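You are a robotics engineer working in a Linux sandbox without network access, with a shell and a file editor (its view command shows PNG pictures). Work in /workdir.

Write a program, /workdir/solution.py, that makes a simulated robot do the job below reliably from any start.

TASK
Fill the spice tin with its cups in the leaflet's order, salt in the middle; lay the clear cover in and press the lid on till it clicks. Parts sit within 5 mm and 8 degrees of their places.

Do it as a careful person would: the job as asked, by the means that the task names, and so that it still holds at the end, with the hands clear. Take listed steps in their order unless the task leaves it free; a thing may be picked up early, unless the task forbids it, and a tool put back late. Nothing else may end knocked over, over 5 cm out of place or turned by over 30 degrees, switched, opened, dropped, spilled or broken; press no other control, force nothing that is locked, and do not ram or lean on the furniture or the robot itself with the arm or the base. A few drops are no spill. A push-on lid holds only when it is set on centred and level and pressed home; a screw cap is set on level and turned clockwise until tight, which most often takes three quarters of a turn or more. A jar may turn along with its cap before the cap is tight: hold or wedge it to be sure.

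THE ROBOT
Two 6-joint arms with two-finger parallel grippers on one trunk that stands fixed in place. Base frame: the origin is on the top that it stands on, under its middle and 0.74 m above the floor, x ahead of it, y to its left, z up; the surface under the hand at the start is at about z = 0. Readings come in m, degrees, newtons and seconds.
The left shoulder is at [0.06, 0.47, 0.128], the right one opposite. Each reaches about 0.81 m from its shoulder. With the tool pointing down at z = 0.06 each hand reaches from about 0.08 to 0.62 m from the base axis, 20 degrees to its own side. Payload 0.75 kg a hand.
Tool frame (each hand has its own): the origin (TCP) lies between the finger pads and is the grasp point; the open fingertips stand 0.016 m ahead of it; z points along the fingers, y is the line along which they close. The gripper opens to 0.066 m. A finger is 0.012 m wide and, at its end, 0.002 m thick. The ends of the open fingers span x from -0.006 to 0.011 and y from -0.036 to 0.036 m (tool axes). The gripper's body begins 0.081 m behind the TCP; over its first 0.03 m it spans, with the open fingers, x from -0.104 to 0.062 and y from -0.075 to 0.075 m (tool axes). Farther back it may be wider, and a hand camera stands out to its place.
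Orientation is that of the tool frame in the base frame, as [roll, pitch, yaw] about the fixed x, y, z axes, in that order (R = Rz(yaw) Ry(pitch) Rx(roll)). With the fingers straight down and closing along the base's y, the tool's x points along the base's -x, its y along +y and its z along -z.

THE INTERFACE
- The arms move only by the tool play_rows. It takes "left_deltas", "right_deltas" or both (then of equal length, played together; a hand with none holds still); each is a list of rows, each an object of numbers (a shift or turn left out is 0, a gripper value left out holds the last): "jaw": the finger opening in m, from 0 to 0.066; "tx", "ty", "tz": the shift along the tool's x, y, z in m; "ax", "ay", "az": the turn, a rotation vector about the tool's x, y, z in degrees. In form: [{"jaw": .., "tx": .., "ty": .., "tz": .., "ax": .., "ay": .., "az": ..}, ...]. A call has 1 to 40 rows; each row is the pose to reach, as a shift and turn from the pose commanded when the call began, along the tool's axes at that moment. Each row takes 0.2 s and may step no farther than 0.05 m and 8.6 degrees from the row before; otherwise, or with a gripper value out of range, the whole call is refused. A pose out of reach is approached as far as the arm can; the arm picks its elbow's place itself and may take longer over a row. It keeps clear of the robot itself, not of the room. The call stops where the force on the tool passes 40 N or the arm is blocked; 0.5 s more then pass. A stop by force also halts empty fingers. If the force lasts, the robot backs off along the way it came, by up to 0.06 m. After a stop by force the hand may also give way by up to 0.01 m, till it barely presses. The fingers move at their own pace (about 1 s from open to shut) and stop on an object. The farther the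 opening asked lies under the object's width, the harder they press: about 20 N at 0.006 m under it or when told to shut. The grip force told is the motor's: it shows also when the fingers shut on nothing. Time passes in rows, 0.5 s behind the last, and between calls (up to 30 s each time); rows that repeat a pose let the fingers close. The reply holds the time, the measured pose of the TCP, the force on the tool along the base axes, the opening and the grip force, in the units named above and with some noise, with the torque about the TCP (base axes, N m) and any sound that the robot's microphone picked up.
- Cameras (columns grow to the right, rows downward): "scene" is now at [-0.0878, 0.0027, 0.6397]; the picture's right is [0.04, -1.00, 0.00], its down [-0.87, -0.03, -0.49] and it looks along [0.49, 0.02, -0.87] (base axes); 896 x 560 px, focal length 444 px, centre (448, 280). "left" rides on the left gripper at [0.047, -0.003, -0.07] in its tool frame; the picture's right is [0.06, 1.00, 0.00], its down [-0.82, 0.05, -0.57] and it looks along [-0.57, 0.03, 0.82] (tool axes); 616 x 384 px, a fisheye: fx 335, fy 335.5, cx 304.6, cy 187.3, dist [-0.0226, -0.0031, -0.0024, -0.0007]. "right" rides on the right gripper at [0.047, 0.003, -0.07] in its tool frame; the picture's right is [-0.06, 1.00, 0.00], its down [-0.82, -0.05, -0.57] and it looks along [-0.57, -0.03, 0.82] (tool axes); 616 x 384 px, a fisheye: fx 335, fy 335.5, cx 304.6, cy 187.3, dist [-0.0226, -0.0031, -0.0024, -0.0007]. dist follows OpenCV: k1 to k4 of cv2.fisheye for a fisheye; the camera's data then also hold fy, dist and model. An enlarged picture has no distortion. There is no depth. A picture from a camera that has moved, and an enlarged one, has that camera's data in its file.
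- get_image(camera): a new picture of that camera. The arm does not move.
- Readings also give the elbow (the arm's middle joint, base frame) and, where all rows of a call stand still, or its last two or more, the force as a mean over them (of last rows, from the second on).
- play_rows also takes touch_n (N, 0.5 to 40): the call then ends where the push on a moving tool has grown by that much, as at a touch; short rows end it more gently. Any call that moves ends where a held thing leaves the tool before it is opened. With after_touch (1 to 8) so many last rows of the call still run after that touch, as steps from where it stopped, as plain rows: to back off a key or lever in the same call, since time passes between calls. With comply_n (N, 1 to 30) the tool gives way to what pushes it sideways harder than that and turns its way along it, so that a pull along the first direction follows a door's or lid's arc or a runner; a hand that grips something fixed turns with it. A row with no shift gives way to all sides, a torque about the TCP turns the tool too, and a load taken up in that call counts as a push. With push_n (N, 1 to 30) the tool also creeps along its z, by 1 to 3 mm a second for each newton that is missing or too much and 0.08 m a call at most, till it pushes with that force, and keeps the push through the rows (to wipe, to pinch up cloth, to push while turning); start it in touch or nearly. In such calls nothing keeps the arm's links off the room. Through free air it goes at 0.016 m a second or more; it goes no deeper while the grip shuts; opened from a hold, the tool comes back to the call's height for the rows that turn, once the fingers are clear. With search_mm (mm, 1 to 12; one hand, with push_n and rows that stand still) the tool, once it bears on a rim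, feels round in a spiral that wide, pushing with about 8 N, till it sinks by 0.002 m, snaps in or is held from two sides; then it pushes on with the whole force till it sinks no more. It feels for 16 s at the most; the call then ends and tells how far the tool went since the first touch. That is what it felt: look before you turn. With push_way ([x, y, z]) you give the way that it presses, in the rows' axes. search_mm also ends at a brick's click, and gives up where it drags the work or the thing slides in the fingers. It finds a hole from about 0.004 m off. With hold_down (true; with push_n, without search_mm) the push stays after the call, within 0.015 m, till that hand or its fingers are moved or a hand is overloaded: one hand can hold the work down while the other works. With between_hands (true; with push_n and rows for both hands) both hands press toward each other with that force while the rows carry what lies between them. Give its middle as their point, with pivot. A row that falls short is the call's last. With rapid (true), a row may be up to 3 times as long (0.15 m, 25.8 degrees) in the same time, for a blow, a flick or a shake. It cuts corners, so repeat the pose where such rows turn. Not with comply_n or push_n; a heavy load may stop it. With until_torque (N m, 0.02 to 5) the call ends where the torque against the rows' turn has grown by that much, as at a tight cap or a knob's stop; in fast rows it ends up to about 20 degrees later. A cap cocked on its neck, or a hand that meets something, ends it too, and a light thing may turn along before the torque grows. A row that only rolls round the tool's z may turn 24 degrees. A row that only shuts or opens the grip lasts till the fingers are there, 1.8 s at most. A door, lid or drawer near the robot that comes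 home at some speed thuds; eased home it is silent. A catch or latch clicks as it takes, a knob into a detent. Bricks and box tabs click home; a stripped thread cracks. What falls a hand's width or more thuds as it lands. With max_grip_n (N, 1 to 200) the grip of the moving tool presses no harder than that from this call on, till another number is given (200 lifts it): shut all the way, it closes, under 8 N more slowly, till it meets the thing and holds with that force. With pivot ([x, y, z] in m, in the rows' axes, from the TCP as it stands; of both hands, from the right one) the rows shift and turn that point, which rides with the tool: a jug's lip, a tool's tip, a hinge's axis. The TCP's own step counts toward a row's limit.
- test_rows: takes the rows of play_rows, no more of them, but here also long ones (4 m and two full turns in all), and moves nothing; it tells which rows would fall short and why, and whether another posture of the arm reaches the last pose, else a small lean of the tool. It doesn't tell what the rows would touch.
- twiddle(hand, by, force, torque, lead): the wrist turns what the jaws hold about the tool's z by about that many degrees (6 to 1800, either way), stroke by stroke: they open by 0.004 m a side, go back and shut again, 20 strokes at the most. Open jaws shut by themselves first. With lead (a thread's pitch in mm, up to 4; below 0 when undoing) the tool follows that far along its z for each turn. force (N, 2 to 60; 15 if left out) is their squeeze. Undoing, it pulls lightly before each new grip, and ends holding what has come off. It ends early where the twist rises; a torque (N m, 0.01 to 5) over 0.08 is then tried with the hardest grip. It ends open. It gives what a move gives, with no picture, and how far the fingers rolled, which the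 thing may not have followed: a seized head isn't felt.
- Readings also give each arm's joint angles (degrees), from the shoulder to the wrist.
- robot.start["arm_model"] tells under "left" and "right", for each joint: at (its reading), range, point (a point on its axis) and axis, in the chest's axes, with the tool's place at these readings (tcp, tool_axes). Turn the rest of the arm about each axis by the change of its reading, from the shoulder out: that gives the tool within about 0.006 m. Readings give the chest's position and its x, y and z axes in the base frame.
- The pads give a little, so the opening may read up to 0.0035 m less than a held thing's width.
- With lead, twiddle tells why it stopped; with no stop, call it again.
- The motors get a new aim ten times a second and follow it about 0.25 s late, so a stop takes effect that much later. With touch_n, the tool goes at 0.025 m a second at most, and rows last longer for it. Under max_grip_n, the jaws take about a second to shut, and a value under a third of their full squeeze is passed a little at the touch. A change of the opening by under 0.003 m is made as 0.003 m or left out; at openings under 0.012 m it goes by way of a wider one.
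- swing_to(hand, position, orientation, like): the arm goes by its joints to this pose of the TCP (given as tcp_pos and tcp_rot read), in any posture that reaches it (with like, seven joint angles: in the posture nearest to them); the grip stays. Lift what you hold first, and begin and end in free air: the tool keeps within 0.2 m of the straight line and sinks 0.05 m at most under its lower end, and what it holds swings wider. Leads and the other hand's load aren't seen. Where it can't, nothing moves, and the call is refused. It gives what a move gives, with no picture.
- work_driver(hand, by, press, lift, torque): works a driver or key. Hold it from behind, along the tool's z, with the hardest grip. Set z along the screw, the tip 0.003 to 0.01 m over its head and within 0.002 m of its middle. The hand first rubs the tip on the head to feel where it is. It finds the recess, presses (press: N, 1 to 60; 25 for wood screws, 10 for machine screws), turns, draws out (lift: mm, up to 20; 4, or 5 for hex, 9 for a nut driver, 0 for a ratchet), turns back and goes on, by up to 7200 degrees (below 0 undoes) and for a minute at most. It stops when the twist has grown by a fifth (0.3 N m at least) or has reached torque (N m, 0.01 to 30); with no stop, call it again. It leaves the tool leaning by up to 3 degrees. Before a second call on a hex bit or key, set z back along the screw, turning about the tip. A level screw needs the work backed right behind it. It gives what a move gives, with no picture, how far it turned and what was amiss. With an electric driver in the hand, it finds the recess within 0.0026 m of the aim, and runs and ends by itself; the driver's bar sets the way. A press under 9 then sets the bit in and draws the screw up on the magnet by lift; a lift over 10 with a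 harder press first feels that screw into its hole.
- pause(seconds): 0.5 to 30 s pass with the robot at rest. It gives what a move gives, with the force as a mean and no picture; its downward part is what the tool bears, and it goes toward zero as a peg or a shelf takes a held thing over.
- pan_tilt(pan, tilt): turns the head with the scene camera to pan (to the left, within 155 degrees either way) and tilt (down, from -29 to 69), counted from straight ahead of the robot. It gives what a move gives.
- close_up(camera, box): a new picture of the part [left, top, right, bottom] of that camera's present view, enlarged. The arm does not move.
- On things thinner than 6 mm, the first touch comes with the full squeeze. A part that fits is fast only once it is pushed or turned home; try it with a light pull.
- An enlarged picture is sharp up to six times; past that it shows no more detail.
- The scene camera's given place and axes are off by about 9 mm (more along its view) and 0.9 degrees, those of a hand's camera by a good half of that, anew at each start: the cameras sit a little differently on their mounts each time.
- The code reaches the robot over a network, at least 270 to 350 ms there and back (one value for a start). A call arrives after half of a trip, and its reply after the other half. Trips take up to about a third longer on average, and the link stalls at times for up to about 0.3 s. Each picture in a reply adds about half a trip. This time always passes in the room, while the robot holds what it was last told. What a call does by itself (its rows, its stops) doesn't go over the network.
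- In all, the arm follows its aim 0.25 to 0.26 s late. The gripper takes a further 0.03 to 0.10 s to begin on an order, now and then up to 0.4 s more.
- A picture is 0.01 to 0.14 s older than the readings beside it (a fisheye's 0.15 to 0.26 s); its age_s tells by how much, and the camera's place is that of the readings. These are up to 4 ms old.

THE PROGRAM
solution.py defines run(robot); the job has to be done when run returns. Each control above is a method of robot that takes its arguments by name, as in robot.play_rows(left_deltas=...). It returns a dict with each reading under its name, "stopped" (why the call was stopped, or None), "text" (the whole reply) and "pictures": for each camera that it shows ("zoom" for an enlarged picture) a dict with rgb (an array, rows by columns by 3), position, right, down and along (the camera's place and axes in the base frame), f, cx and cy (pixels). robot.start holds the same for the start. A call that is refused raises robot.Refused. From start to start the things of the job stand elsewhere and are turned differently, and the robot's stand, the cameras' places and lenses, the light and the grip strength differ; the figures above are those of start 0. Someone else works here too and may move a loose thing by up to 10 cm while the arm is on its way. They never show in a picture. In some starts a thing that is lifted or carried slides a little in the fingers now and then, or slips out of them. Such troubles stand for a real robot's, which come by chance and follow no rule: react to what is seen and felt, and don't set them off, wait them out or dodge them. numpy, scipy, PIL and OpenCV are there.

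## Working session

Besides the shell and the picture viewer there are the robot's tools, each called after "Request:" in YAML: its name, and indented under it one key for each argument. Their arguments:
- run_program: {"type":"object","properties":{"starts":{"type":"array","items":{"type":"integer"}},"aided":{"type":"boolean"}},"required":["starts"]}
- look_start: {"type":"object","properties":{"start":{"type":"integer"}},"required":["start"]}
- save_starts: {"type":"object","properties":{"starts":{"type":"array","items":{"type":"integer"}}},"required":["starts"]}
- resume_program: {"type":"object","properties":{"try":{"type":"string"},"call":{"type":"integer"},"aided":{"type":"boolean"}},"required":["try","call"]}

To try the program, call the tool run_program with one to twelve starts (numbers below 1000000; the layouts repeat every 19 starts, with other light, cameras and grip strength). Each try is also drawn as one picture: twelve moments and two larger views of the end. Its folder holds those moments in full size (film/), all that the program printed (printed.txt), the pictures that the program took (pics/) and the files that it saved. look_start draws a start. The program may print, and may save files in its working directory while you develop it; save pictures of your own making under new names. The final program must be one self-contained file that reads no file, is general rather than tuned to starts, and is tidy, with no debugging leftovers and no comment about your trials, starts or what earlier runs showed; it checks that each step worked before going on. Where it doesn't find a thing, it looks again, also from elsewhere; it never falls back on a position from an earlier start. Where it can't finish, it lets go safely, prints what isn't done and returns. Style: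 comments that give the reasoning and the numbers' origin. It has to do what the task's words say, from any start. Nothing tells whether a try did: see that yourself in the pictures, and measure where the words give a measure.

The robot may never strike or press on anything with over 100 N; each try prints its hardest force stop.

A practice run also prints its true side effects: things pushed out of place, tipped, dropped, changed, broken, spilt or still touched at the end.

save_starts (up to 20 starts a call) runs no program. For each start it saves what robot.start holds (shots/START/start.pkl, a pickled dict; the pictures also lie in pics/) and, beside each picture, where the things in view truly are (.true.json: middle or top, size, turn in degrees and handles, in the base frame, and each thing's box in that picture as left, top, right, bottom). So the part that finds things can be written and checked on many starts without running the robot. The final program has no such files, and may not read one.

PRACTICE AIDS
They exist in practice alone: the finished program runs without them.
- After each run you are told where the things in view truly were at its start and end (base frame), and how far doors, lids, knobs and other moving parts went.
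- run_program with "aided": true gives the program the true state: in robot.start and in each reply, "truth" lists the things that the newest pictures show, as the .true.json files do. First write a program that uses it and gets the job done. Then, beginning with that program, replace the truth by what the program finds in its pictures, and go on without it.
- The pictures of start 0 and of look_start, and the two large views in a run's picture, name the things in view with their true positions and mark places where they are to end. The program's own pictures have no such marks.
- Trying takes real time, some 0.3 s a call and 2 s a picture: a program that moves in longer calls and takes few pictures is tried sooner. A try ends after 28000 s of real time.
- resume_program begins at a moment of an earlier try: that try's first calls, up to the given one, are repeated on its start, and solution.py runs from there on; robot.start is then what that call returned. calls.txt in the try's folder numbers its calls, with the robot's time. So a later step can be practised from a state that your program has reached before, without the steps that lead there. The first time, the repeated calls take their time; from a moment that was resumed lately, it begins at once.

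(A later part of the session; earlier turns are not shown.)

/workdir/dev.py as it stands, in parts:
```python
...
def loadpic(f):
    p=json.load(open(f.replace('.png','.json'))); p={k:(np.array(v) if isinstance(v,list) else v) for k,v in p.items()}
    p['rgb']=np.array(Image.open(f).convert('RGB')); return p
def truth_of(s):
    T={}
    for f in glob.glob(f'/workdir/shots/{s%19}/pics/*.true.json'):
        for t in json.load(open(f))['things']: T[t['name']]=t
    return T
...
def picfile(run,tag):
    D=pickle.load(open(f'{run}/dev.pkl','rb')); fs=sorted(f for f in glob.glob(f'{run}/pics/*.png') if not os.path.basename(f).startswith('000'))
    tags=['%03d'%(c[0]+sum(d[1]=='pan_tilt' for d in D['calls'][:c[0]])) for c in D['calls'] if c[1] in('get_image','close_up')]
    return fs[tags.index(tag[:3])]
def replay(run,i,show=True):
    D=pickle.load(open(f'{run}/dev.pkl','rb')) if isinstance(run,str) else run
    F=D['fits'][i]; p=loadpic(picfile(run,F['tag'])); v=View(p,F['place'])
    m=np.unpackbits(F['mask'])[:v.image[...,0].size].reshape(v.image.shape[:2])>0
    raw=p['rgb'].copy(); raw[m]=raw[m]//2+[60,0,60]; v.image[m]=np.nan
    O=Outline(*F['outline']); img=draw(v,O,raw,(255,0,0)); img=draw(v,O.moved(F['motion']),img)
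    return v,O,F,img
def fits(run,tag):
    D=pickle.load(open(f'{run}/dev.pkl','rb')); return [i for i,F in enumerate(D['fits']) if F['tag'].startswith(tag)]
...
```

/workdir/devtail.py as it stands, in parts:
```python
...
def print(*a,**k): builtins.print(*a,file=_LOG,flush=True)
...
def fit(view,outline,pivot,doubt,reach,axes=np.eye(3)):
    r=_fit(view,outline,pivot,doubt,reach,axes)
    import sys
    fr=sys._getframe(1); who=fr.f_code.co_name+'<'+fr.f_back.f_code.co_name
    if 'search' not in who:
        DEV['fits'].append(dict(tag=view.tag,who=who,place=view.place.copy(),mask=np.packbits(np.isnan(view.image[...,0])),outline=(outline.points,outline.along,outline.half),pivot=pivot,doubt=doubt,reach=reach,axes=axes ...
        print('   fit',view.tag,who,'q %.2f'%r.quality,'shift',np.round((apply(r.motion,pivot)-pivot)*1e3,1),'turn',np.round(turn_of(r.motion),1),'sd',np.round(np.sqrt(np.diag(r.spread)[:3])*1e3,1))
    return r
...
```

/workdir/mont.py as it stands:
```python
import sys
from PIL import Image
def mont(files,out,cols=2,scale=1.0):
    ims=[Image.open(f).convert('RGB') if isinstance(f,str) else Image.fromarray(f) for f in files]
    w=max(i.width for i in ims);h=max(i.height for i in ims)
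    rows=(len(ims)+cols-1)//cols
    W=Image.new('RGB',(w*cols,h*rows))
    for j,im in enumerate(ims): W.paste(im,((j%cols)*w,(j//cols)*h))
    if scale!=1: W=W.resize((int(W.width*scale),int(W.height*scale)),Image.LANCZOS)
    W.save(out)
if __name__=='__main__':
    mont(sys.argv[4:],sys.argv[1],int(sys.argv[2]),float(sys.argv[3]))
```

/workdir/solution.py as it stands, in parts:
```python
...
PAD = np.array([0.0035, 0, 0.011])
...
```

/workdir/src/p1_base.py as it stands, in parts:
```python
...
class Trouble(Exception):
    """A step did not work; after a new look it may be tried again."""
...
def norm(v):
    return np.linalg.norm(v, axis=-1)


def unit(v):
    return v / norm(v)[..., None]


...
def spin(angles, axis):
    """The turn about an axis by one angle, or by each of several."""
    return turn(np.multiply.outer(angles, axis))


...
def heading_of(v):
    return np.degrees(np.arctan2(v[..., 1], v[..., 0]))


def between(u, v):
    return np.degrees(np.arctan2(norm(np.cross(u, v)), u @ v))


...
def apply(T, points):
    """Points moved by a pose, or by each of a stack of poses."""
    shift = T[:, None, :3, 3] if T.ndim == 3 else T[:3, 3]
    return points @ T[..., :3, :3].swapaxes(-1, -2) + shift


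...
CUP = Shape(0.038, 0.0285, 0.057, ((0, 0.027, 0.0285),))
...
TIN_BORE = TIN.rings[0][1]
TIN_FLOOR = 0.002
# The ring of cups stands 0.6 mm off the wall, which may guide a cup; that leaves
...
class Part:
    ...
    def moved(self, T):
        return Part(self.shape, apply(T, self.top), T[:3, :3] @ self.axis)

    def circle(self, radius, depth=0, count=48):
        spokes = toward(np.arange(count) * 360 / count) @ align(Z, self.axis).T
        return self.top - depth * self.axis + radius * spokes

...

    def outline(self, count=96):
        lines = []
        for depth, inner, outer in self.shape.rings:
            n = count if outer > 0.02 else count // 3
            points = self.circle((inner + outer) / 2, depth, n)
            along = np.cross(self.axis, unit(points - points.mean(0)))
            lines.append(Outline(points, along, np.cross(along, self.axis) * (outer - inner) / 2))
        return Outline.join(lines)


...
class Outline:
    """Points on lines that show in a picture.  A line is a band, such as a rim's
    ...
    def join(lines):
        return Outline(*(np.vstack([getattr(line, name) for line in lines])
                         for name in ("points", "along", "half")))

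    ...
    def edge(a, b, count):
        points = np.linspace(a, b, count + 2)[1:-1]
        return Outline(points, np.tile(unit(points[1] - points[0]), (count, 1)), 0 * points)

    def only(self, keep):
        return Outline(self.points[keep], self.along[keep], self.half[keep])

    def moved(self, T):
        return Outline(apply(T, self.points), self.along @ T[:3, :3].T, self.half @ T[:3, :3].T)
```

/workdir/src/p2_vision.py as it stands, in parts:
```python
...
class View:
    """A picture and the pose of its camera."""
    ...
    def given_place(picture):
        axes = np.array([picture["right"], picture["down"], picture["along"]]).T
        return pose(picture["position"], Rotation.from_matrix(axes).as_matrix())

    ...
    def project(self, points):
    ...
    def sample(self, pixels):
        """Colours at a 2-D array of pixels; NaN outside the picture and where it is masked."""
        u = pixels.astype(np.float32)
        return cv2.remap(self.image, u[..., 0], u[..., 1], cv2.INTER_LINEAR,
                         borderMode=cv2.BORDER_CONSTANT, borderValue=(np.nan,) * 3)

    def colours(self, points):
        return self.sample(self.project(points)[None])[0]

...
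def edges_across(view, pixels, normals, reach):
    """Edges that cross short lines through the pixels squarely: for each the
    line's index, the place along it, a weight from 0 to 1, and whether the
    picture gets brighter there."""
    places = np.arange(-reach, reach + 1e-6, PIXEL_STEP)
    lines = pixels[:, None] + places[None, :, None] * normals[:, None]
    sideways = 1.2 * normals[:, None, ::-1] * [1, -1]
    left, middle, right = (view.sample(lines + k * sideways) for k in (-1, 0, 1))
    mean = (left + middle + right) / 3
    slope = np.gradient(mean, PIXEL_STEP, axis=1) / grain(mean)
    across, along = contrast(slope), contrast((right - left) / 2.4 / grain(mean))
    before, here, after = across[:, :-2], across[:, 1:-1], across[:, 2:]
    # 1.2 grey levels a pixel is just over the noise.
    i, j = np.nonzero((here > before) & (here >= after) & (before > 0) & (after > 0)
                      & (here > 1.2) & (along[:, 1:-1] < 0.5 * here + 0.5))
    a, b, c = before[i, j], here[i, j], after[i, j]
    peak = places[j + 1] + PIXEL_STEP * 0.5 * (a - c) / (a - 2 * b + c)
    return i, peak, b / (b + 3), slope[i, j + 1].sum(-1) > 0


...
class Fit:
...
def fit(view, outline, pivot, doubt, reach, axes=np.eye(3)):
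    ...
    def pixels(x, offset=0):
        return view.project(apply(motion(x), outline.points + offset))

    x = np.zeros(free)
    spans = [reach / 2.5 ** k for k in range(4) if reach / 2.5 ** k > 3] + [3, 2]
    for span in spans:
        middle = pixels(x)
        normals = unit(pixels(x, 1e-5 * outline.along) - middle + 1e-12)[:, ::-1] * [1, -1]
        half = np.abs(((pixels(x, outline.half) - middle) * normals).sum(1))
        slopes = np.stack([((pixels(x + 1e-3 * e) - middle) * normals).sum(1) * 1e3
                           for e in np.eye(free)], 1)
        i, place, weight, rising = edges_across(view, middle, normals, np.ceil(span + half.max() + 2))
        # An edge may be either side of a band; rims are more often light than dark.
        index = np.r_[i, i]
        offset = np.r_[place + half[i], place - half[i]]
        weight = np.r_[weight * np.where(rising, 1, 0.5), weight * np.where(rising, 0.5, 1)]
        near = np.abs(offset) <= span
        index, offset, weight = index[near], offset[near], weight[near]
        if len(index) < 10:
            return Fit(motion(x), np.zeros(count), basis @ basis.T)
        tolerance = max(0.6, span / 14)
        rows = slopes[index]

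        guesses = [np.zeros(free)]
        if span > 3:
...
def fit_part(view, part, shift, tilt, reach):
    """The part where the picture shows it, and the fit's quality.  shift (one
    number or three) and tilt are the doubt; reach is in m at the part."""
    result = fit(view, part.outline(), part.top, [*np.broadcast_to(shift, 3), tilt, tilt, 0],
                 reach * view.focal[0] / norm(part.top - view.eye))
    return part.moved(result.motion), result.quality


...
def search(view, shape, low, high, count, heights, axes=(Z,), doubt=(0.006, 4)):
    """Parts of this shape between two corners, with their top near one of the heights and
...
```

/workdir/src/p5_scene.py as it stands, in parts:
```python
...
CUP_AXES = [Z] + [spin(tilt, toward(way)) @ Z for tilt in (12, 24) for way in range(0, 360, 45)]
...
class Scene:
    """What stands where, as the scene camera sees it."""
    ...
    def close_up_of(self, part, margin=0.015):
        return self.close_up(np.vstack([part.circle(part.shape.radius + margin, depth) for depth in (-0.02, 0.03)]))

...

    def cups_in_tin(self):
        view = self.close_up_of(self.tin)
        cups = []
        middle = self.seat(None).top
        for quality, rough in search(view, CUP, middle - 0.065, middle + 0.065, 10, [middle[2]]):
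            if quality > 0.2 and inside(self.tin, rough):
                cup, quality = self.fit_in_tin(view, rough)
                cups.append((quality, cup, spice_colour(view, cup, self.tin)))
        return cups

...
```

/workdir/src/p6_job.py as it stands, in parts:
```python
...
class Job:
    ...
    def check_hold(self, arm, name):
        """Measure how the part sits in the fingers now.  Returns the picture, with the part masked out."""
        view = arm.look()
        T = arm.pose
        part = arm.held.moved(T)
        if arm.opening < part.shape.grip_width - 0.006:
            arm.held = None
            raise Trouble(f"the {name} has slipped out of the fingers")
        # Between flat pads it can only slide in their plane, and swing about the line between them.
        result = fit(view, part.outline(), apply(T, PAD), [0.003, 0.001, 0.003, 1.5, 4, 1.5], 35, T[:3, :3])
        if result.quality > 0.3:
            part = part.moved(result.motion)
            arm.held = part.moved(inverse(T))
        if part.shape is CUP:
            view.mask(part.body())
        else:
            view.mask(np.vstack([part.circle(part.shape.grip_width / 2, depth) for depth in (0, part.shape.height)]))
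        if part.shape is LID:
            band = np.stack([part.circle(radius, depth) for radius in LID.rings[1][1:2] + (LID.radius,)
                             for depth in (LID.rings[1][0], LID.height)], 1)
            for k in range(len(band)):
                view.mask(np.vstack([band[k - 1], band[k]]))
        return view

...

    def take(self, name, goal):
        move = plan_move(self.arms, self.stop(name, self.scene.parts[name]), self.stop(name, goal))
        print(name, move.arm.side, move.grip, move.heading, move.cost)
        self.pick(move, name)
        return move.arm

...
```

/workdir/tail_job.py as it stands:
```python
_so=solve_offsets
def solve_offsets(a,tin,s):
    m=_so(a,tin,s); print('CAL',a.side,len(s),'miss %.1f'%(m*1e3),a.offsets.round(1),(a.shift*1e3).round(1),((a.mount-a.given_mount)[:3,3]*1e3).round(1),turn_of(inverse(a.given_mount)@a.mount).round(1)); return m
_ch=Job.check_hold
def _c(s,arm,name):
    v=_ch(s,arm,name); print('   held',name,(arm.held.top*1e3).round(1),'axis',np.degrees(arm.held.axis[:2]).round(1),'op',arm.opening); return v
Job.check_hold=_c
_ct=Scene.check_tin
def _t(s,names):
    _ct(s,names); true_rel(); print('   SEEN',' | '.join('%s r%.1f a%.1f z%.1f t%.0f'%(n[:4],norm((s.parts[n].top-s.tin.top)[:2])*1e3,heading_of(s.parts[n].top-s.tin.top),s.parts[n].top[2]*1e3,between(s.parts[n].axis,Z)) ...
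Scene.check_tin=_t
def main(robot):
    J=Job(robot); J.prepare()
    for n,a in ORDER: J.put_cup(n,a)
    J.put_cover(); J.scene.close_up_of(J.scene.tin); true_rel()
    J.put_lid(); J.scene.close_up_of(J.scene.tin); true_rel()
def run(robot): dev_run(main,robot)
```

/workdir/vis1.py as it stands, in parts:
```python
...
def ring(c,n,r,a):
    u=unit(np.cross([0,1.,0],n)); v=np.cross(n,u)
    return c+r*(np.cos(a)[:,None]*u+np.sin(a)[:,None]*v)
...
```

View /workdir/pics/a.png

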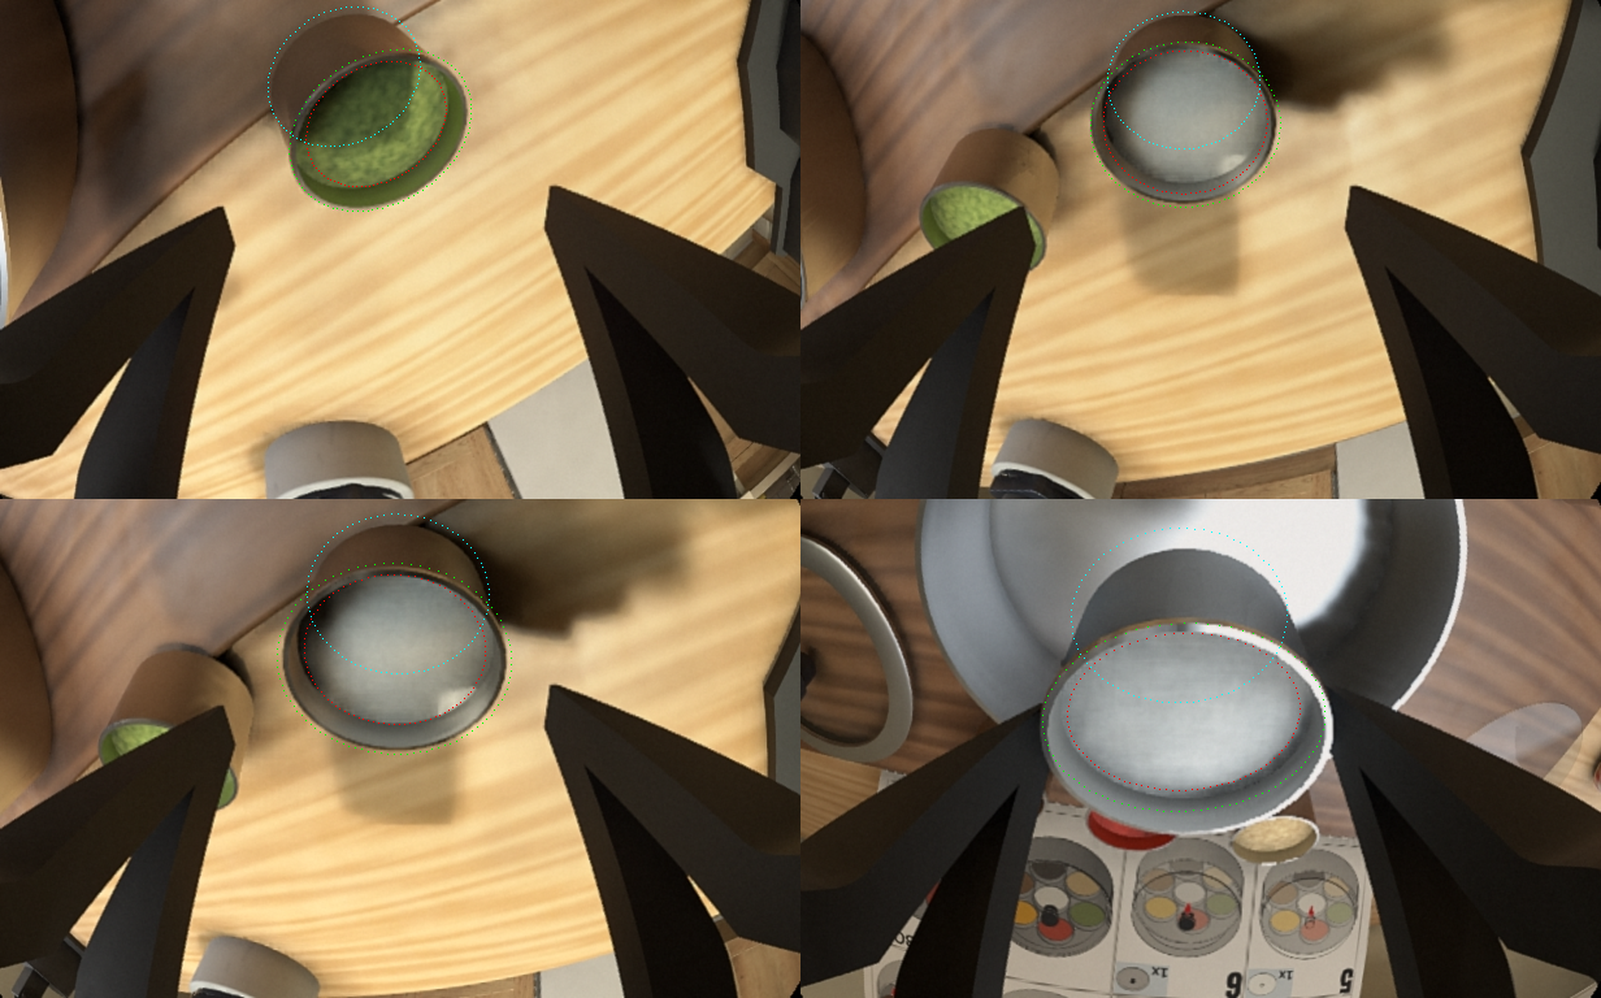

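```bash
cd /workdir && rm -f pics/a.png && cat > t5.py <<'E'
exec(open('dev.py').read())
run='runs/014_start0'
ims=[]
for tag,box in (('042',(200,10,410,210)),('048',(170,20,440,280)),('051',(170,20,440,280))):
    raw=loadpic(picfile(run,tag))['rgb'][box[1]:box[3],box[0]:box[2]]
    ims.append(cv2.resize(raw,(760,730),interpolation=cv2.INTER_CUBIC))
ims.append(loadpic(picfile(run,'065'))['rgb'][:,100:860])
mont(ims,'pics/a.png',2,1)
E
python t5.py; ls runs/00[3579]*/pics | head -80
```

```text
runs/003_start0/pics:
000_left.json
000_left.png
000_right.json
000_right.png
000_scene.json
000_scene.png
005_scene.json
005_scene.png
006_zoom.json
006_zoom.png
007_zoom.json
007_zoom.png
008_zoom.json
008_zoom.png
009_zoom.json
009_zoom.png
010_zoom.json
010_zoom.png
011_zoom.json
011_zoom.png
012_zoom.json
012_zoom.png
013_zoom.json
013_zoom.png
014_zoom.json
014_zoom.png
015_zoom.json
015_zoom.png
017_zoom.json
017_zoom.png

runs/005_start0/pics:
000_left.json
000_left.png
000_right.json
000_right.png
000_scene.json
000_scene.png
045_right.json
045_right.png
048_right.json
048_right.png
050_right.json
050_right.png
052_right.json
052_right.png
055_right.json
055_right.png
057_right.json
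057_right.png
060_right.json
060_right.png
062_right.json
062_right.png
065_right.json
065_right.png
070_left.json
070_left.png
072_left.json
072_left.png
074_left.json
074_left.png
077_left.json
077_left.png
080_left.json
080_left.png
083_left.json
083_left.png
085_left.json
085_left.png

runs/007_start17/pics:
000_left.json
000_left.png
000_right.json
000_right.png
000_scene.json
000_scene.png
004_right.json
```

View /workdir/pics/a.png

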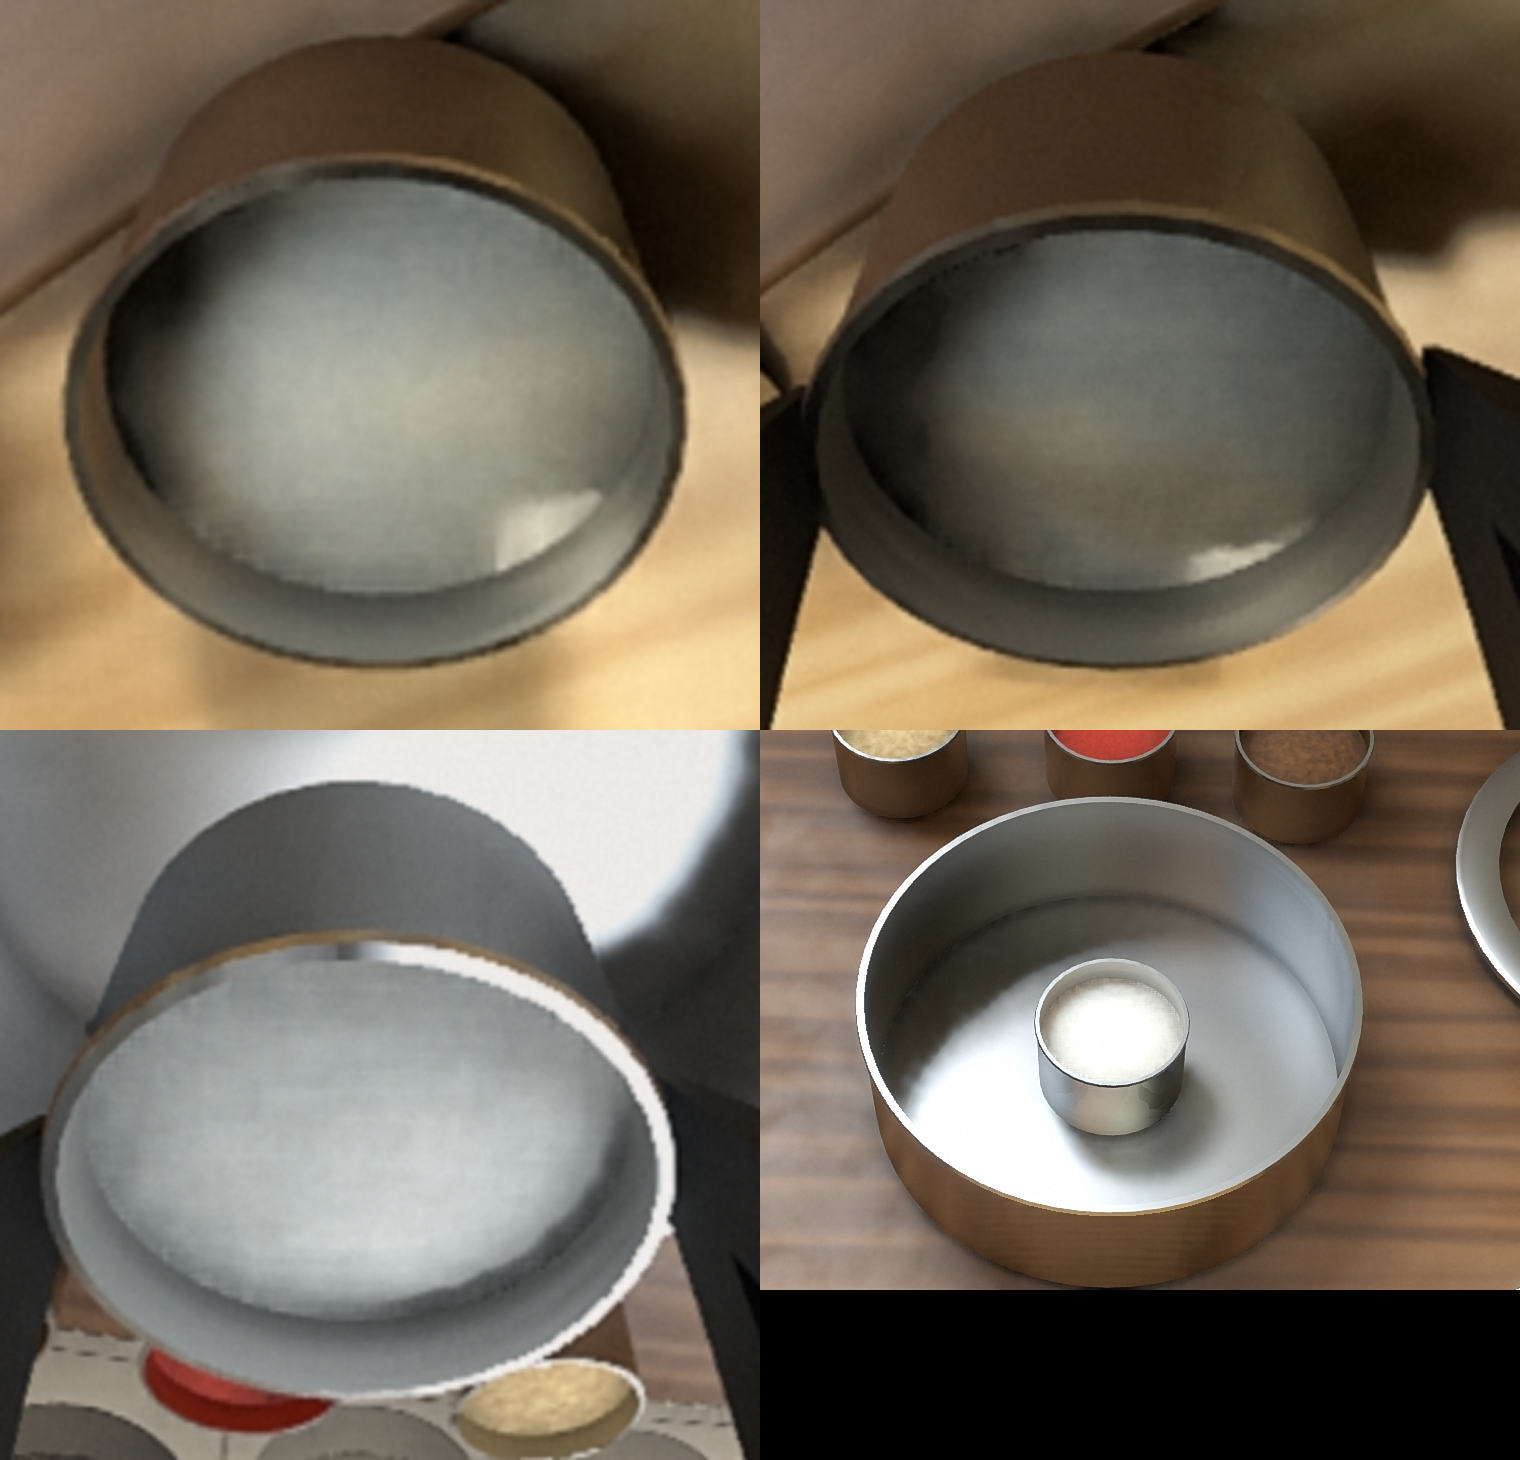

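```bash
cd /workdir && rm -f pics/a.png && python - <<'E'
import re
s=open('src/p2_vision.py').read()
s=s.replace('''        # An edge may be either side of a band; rims are more often light than dark.
        index = np.r_[i, i]
        offset = np.r_[place + half[i], place - half[i]]
        weight = np.r_[weight * np.where(rising, 1, 0.5), weight * np.where(rising, 0.5, 1)]
''','''        # An edge may be either side of a band.  Steel mirrors its surroundings, so the band may be
        # light or dark; but its outer side, against the room, shows more surely than its inner.
        index = np.r_[i, i]
        offset = np.r_[place - half[i], place + half[i]]
        weight = np.r_[weight, 0.7 * weight]
''').replace("half = np.abs(((pixels(x, outline.half) - middle) * normals).sum(1))","half = ((pixels(x, outline.half) - middle) * normals).sum(1)").replace("np.ceil(span + half.max() + 2)","np.ceil(span + abs(half).max() + 2)").replace("i, place, weight, rising = edges","i, place, weight = edges").replace(", b / (b + 3), slope[i, j + 1].sum(-1) > 0",", b / (b + 3)").replace('''line's index, the place along it, a weight from 0 to 1, and whether the
    picture gets brighter there."""''','''line's index, the place along it, and a weight from 0 to 1."""''')
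open('src/p2_vision.py','w').write(s)
E
cat > t5.py <<'E'
exec(open('dev.py').read())
run='runs/014_start0'
def part_of(O,F,shape=CUP):
    P=O.moved(F['motion']).points[:96]; c=P.mean(0); n=np.linalg.svd(P-c)[2][2]; n*=np.sign(n[2]); return Part(shape,c,n)
ims=[]
for tag,ax in (('068',spin(-21,Y)@Z),('040',None),('042',None),('048',None),('051',None),('055',None)):
    i=fits(run,tag)[0]
    v,O,F,img=replay(run,i)
    p0=part_of(O,F); p=p0 if ax is None else replace(p0,axis=ax)
    p,q=fit_part(v,p,0.004,2,0.006 if ax is None else 0.012); print(tag,p.top,(p.top-p0.top)*1e3,between(p.axis,Z),p.axis,q)
    v.image=loadpic(picfile(run,tag))['rgb'].astype(np.float32)
    rs=np.arange(0.0335,0.0195,-0.0001)
    pts=np.array([p.circle(r,0,720) for r in rs]); im=np.nan_to_num(v.sample(v.project(pts)))
    im=(255*(im/255)**0.7).astype(np.uint8)
    for r in (0.027,0.0285): im[np.argmin(abs(rs-r)),::12]=(0,255,0)
    ims.append(cv2.resize(im,None,fx=1.2,fy=2,interpolation=0))
mont(ims,'pics/a.png',2,1)
E
python t5.py
```

```text
068 [ 0.2004 -0.1578  0.046 ] [0.5948 1.965  7.781 ] 21.095955870635997 [-0.3599  0.0034  0.933 ] 0.5868053028184356
040 [ 0.1921 -0.251   0.0446] [ 0.109   1.6462 -3.7539] 15.252159179491915 [-0.2629  0.008   0.9648] 0.6856376333199902
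042 [ 0.1923 -0.2507  0.045 ] [-1.4462  1.8577 -4.9473] 15.489059886394074 [-0.2669  0.0081  0.9637] 0.7886355473014725
048 [ 0.1911 -0.2523  0.0688] [-1.7306  1.6681 -3.5651] 15.180260978704865 [-0.2615  0.0128  0.9651] 0.6865304105219792
051 [ 0.3349 -0.0092  0.1361] [-0.1089  0.026   0.12  ] 0.3899615599181668 [0.0021 0.0065 1.    ] 0.6080843393064801
055 [ 0.331  -0.0084  0.0988] [-0.2297  0.0454  0.2658] 0.1677024478382435 [ 0.0029 -0.0001  1.    ] 0.6439528080995103
```

View /workdir/pics/a.png

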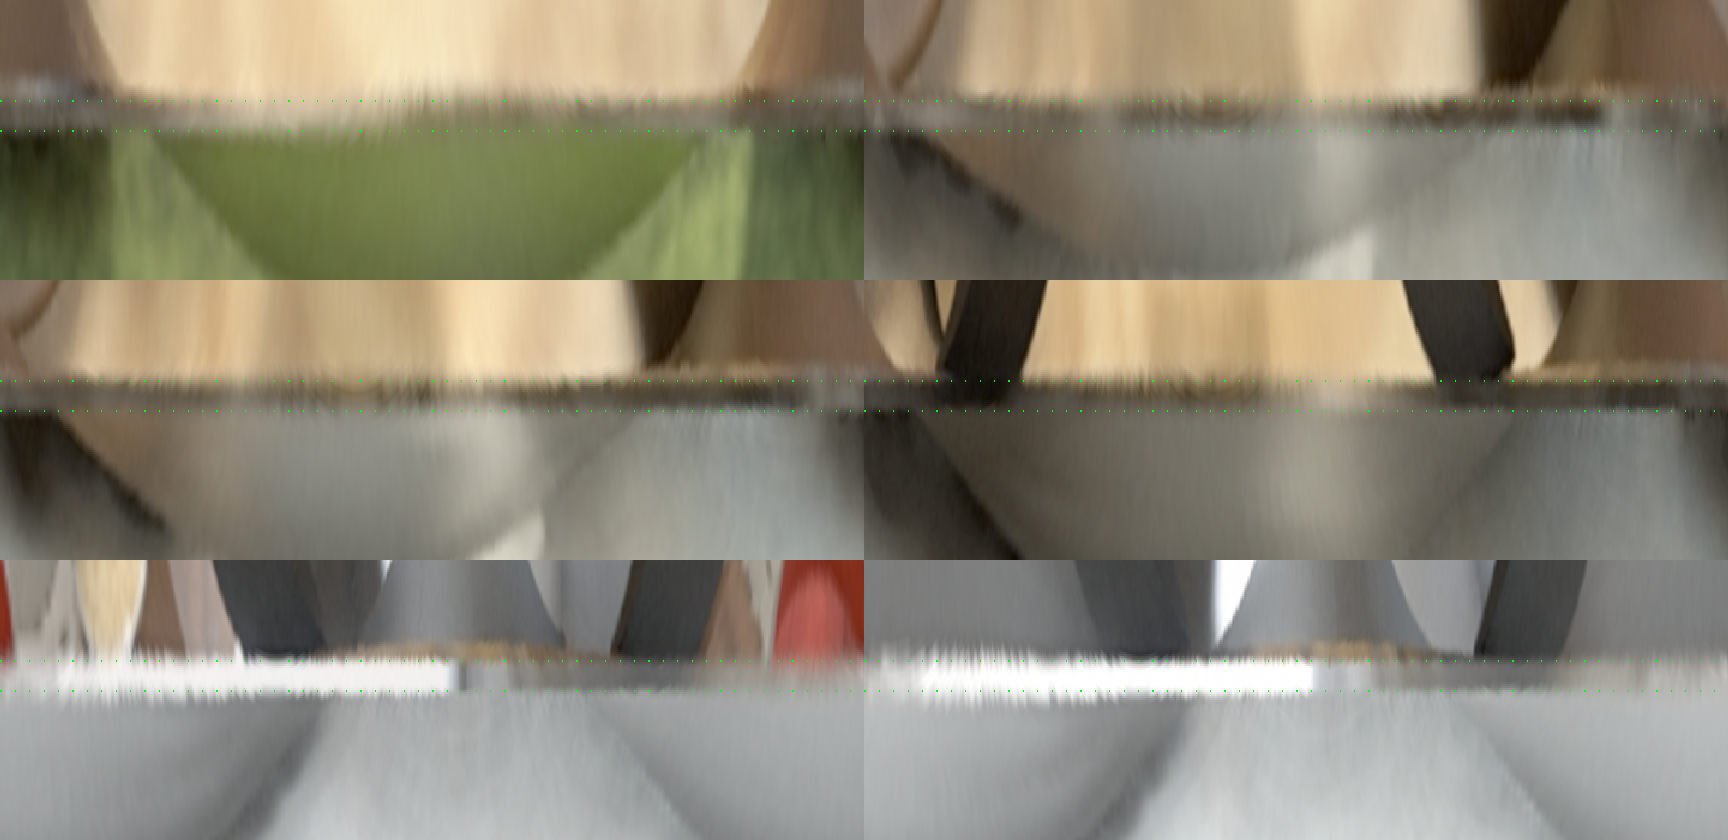

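```bash
cd /workdir && rm -f pics/a.png && cat > t5.py <<'E'
exec(open('dev.py').read())
run='runs/014_start0'
def part_of(O,F,shape=CUP):
    P=O.moved(F['motion']).points[:96]; c=P.mean(0); n=np.linalg.svd(P-c)[2][2]; n*=np.sign(n[2]); return Part(shape,c,n)
ims=[]; S=0;B=0
R1=np.arange(0.020,0.0275,0.00025); D1=np.arange(0.002,0.014,0.00025); R2=np.arange(0.023,0.0295,0.00025); D2=np.arange(0.032,0.040,0.00025)
for tag,ax in (('068',spin(-21,Y)@Z),('040',None),('042',None),('048',None),('051',None),('055',None)):
    i=fits(run,tag)[0]
    v,O,F,img=replay(run,i)
    p0=part_of(O,F); p=p0 if ax is None else replace(p0,axis=ax)
    p,q=fit_part(v,p,0.004,2,0.006 if ax is None else 0.012)
    def sc(r,d,kind):
        pts=p.circle(r,d,96); share=((p.top-pts)@p.axis)/((v.eye-pts)@p.axis); o=norm(pts+share[:,None]*(v.eye-pts)-p.top)
        vis=o<0.026 if kind==0 else (o>0.030)&(((pts-p.top+d*p.axis)*(v.eye-pts)).sum(1)>0)
        a=v.colours(p.circle(r-0.0003,d,96)); b=v.colours(p.circle(r+0.0003,d,96)); e=norm(a-b); return np.nansum((e/(e+6))[vis])
    s=np.array([[sc(r,d,0) for d in D1] for r in R1]); b=np.array([[sc(r,d,1) for d in D2] for r in R2]); S=S+s;B=B+b
    k=np.unravel_index(s.argmax(),s.shape); j=np.unravel_index(b.argmax(),b.shape); print(tag,'spice',R1[k[0]],D1[k[1]],s.max(),'foot',R2[j[0]],D2[j[1]],b.max())
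    raw=loadpic(picfile(run,tag))['rgb'].copy()
    for pts,col in((p.circle(R1[k[0]],D1[k[1]],64),(255,0,0)),(p.circle(R2[j[0]],D2[j[1]],64),(0,255,255)),(p.circle(0.028,0.02,64),(255,255,0))):
        for u in v.project(pts): 
            if 0<u[0]<615 and 0<u[1]<383: raw[int(round(u[1])),int(round(u[0]))]=col
    ims.append(raw[:280,150:450])
k=np.unravel_index(S.argmax(),S.shape); j=np.unravel_index(B.argmax(),B.shape); print('spice',R1[k[0]],D1[k[1]],'foot',R2[j[0]],D2[j[1]])
mont(ims,'pics/a.png',3,1.9)
E
python t5.py
```

```text
068 spice 0.021500000000000002 0.004250000000000002 52.851826 foot 0.027500000000000004 0.036500000000000005 27.643435
040 spice 0.022750000000000003 0.004250000000000002 53.81687 foot 0.028000000000000004 0.035250000000000004 27.591959
042 spice 0.022250000000000002 0.0047500000000000025 59.503654 foot 0.027500000000000004 0.037500000000000006 28.224955
048 spice 0.02025 0.0047500000000000025 52.9122 foot 0.027750000000000004 0.036750000000000005 21.987255
051 spice 0.02075 0.007500000000000005 55.29441 foot 0.027750000000000004 0.036000000000000004 31.288774
055 spice 0.02075 0.007500000000000005 57.977196 foot 0.027000000000000003 0.03900000000000001 29.532438
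spice 0.02 0.0025000000000000005 foot 0.027750000000000004 0.036250000000000004
```

View /workdir/pics/a.png

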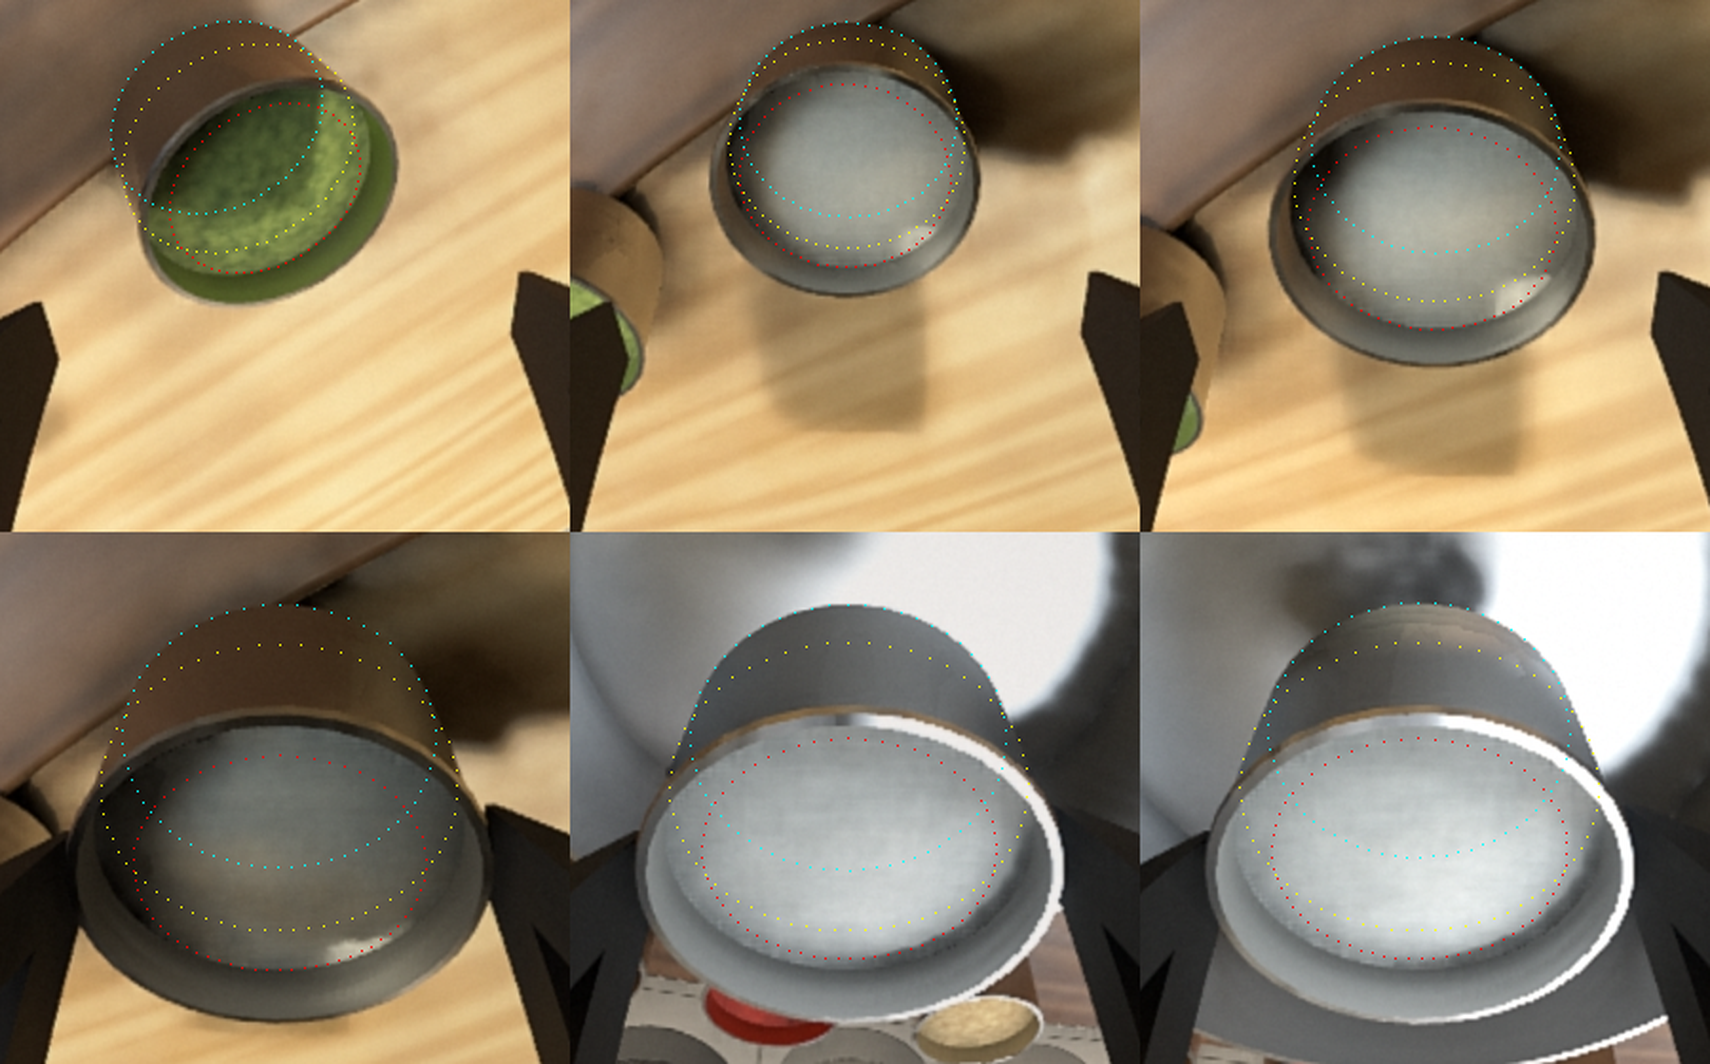

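```bash
cd /workdir && python - <<'E'
s=open('src/p1_base.py').read()
s=s.replace("TIN_FLOOR = 0.002","TIN_FLOOR = 0.004")
s=s.replace('''    def outline(self, count=96):
        lines = []
        for depth, inner, outer in self.shape.rings:
            n = count if outer > 0.02 else count // 3
            points = self.circle((inner + outer) / 2, depth, n)
            along = np.cross(self.axis, unit(points - points.mean(0)))
            lines.append(Outline(points, along, np.cross(along, self.axis) * (outer - inner) / 2))
        return Outline.join(lines)
''','''    def ring(self, depth, inner, outer, count):
        points = self.circle((inner + outer) / 2, depth, count)
        spokes = unit(points - points.mean(0))
        return Outline(points, np.cross(self.axis, spokes), spokes * (outer - inner) / 2)

    def outline(self, count=96):
        return Outline.join([self.ring(*ring, count if ring[2] > 0.02 else count // 3) for ring in self.shape.rings])

    def outline_from(self, eye):
        """A cup's rim looks the same for two tilts; its foot and sides tell them apart."""
        if self.shape is not CUP:
            return self.outline()
        radius, depth = 0.0278, 0.0365      # the wall, and where it curves into the foot
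        foot = self.ring(depth, radius, radius, 96)
        facing = ((foot.points - foot.points.mean(0)) * (eye - foot.points)).sum(1) > 0
        sides = [Outline.edge(point, point + 0.028 * self.axis, 8)
                 for point in foot.points[facing != np.roll(facing, 1)]]
        return Outline.join([self.outline(), foot.only(facing), *sides])
''')
open('src/p1_base.py','w').write(s)
s=open('src/p2_vision.py').read()
s=s.replace("result = fit(view, part.outline(), part.top,","result = fit(view, part.outline_from(view.eye), part.top,")
open('src/p2_vision.py','w').write(s)
s=open('src/p5_scene.py').read()
s=s.replace('''    def cups_in_tin(self):
''','''    def measure(self, name):
        """Measure a loose part in a close-up of its own, trying each way that it may lean."""
        part = self.parts[name]
        view = self.close_up_of(part)
        axes = [part.axis] + (CUP_AXES[:1] + CUP_AXES[9:] if part.shape is CUP else [])
        part, quality = max((fit_part(view, replace(part, axis=axis), 0.005, 5, 0.008) for axis in axes),
                            key=lambda result: result[1])
        if quality < 0.3:
            raise Trouble(f"the {name} is not where it was")
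        self.parts[name] = replace(part, axis=Z) if between(part.axis, Z) < 4 else part

    def cups_in_tin(self):
''',1)
open('src/p5_scene.py','w').write(s)
s=open('src/p6_job.py').read()
s=s.replace("result = fit(view, part.outline(), apply(T, PAD)","result = fit(view, part.outline_from(view.eye), apply(T, PAD)")
s=s.replace('''    def take(self, name, goal):
''','''    def take(self, name, goal):
        self.scene.measure(name)
''')
open('src/p6_job.py','w').write(s)
E
cat > t5.py <<'E'
exec(open('dev.py').read())
run='runs/014_start0'
D=pickle.load(open(run+'/dev.pkl','rb'))
T=truth_of(0)
for tag in ('007','008','009','010'):
    p=loadpic(run+f'/pics/{tag}_zoom.png'); v=View(p,View.given_place(p))
    low,high=Scene.QUARTERS[int(tag)-7]
    t0=time.time()
    for q,c in search(v,CUP,low,high,10,[0.05],CUP_AXES)[:6]:
        n=min(T,key=lambda n:norm((np.array(T[n].get('centre',[9,9,9]))-c.top)[:2]))
        print(tag,'q %.2f'%q,n,c.top,T[n]['centre'],'tilt %.0f dir %.0f'%(between(c.axis,Z),heading_of(c.axis)),T[n]['tilt'])
    print(time.time()-t0)
E
python t5.py; cat src/p*.py devtail.py tail_job.py > solution.py
```

```text
007 q 0.66 salt cup [ 0.1912 -0.2533  0.0392] [0.186, -0.249, 0.025] tilt 17 dir 177 16
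007 q 0.63 oregano cup [ 0.2007 -0.1597  0.0394] [0.196, -0.156, 0.027] tilt 24 dir 145 21
007 q 0.24 salt cup [ 0.0338 -0.4697  0.0513] [0.186, -0.249, 0.025] tilt 27 dir -2 16
007 q 0.15 salt cup [ 0.0799 -0.4743  0.0553] [0.186, -0.249, 0.025] tilt 19 dir 87 16
007 q 0.14 salt cup [ 0.157  -0.5093  0.0486] [0.186, -0.249, 0.025] tilt 27 dir 6 16
007 q 0.13 salt cup [ 0.0776 -0.3638  0.0476] [0.186, -0.249, 0.025] tilt 21 dir -68 16
0.2508425712585449
008 q 0.73 turmeric cup [0.2409 0.3207 0.0441] [0.223, 0.32, 0.031] tilt 1 dir -157 0
008 q 0.54 peppercorn cup [0.2037 0.1555 0.0434] [0.198, 0.157, 0.027] tilt 17 dir 177 23
008 q 0.17 turmeric cup [0.0904 0.4762 0.0546] [0.223, 0.32, 0.031] tilt 21 dir -15 0
008 q 0.14 turmeric cup [0.1328 0.4555 0.051 ] [0.223, 0.32, 0.031] tilt 27 dir -139 0
008 q 0.14 turmeric cup [0.0956 0.453  0.0517] [0.223, 0.32, 0.031] tilt 17 dir 131 0
008 q 0.13 turmeric cup [0.0923 0.4904 0.0507] [0.223, 0.32, 0.031] tilt 29 dir 140 0
0.2229752540588379
009 q 0.59 cumin cup [ 0.4825 -0.0908  0.0463] [0.465, -0.084, 0.031] tilt 1 dir 149 0
009 q 0.51 chilli cup [ 0.4962 -0.0108  0.0453] [0.477, -0.005, 0.031] tilt 0 dir 70 0
009 q 0.41 spice tin leaflet [ 0.57   -0.0531  0.0526] [0.625, -0.005, 0.133] tilt 23 dir -28 0
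009 q 0.32 cumin cup [ 0.5523 -0.1613  0.0491] [0.465, -0.084, 0.031] tilt 11 dir 47 0
009 q 0.29 cumin cup [ 0.5614 -0.1364  0.0512] [0.465, -0.084, 0.031] tilt 22 dir -91 0
009 q 0.29 cumin cup [ 0.5809 -0.143   0.0571] [0.465, -0.084, 0.031] tilt 14 dir 11 0
0.25670409202575684
010 q 0.73 turmeric cup [0.2405 0.3203 0.0449] [0.223, 0.32, 0.031] tilt 1 dir -166 0
010 q 0.64 coriander cup [0.4958 0.0784 0.0472] [0.477, 0.083, 0.031] tilt 2 dir 179 0
010 q 0.51 chilli cup [ 0.4957 -0.0109  0.0456] [0.477, -0.005, 0.031] tilt 1 dir 46 0
010 q 0.38 coriander cup [0.5736 0.1269 0.0389] [0.477, 0.083, 0.031] tilt 23 dir 45 0
010 q 0.36 spice tin leaflet [0.5813 0.053  0.0457] [0.625, -0.005, 0.133] tilt 22 dir -59 0
010 q 0.34 spice tin leaflet [0.5776 0.0257 0.0511] [0.625, -0.005, 0.133] tilt 17 dir 74 0
0.2769896984100342
```

Request:
run_program:
  starts: [0]
  aided: true

```text
start 0: the program ran to its end; ended at 215 s after 111 calls; force stops 0; side effects: none; picture: runs/015_start0/film.png
truly, at the start (base frame, m): round spice tin middle [0.32, -0.005, 0.043], turned -90.0 degrees; salt cup middle [0.186, -0.249, 0.025], turned 154.0 degrees; turmeric cup middle [0.223, 0.32, 0.031], turned 165.0 degrees; chilli cup middle [0.477, -0.005, 0.031], turned -90.0 degrees; oregano cup middle [0.196, -0.156, 0.027], turned 119.0 degrees; coriander cup middle [0.477, 0.083, 0.031], turned -90.0 degrees; peppercorn cup middle [0.198, 0.157, 0.027], turned 71.0 degrees; cumin cup middle [0.465, -0.084, 0.031], turned -13.0 degrees; clear cover middle [0.429, 0.279, 0.021], turned -90.0 degrees; spice tin lid middle [0.413, -0.237, 0.029], turned -90.0 degrees; dark wooden board middle [0.365, -0.005, 0.006], turned -90.0 degrees; spice tin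 leaflet middle [0.625, -0.005, 0.133], turned -90.0 degrees; red napkin middle [0.356, 0.485, 0.021], its own corners [[0.315, 0.506, 0.001], [0.341, 0.385, 0.003], [0.331, 0.545, 0.03], [0.366, 0.573, 0.001]], 20% lying open
truly, at the end (base frame, m): round spice tin middle [0.32, -0.005, 0.043], turned -90.0 degrees; salt cup middle [0.32, -0.005, 0.035], turned 25.0 degrees; turmeric cup middle [0.223, 0.32, 0.031], turned 165.0 degrees; chilli cup middle [0.476, -0.003, 0.031], turned -94.0 degrees; oregano cup middle [0.318, 0.055, 0.035], turned 50.0 degrees; coriander cup middle [0.477, 0.083, 0.031], turned -90.0 degrees; peppercorn cup middle [0.197, 0.157, 0.027], turned 71.0 degrees; cumin cup middle [0.465, -0.084, 0.031], turned -13.0 degrees; clear cover middle [0.429, 0.279, 0.021], turned -90.0 degrees; spice tin lid middle [0.413, -0.237, 0.029], turned -90.0 degrees; dark wooden board middle [0.365, -0.005, 0.006], turned -90.0 degrees; spice tin leaflet middle [0.625, -0.005, 0.133], turned -90.0 degrees; red napkin middle [0.356, 0.485, 0.021], its own corners [[0.315, 0.506, 0.001], [0.341, 0.385, 0.003], [0.331, 0.545, 0.03], [0.366, 0.573, 0.001]], 20% lying open; red tape gun middle [0.159, 0.766, 0.029], turned 10.0 degrees
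^^^^^^
  File "solution.py", line 665, in travel
    self.follow(self.route(self.pose, T))
    ~~~~~~~~~~~^^^^^^^^^^^^^^^^^^^^^^^^^^
  File "solution.py", line 617, in follow
    raise Trouble(f"the {self.side} arm was stopped: {reply['stopped']}")
<run_path>.Trouble: the right arm was stopped: stopped in row 1 (right hand): the held thing left the tool; the commanded pose is now the measured one
```

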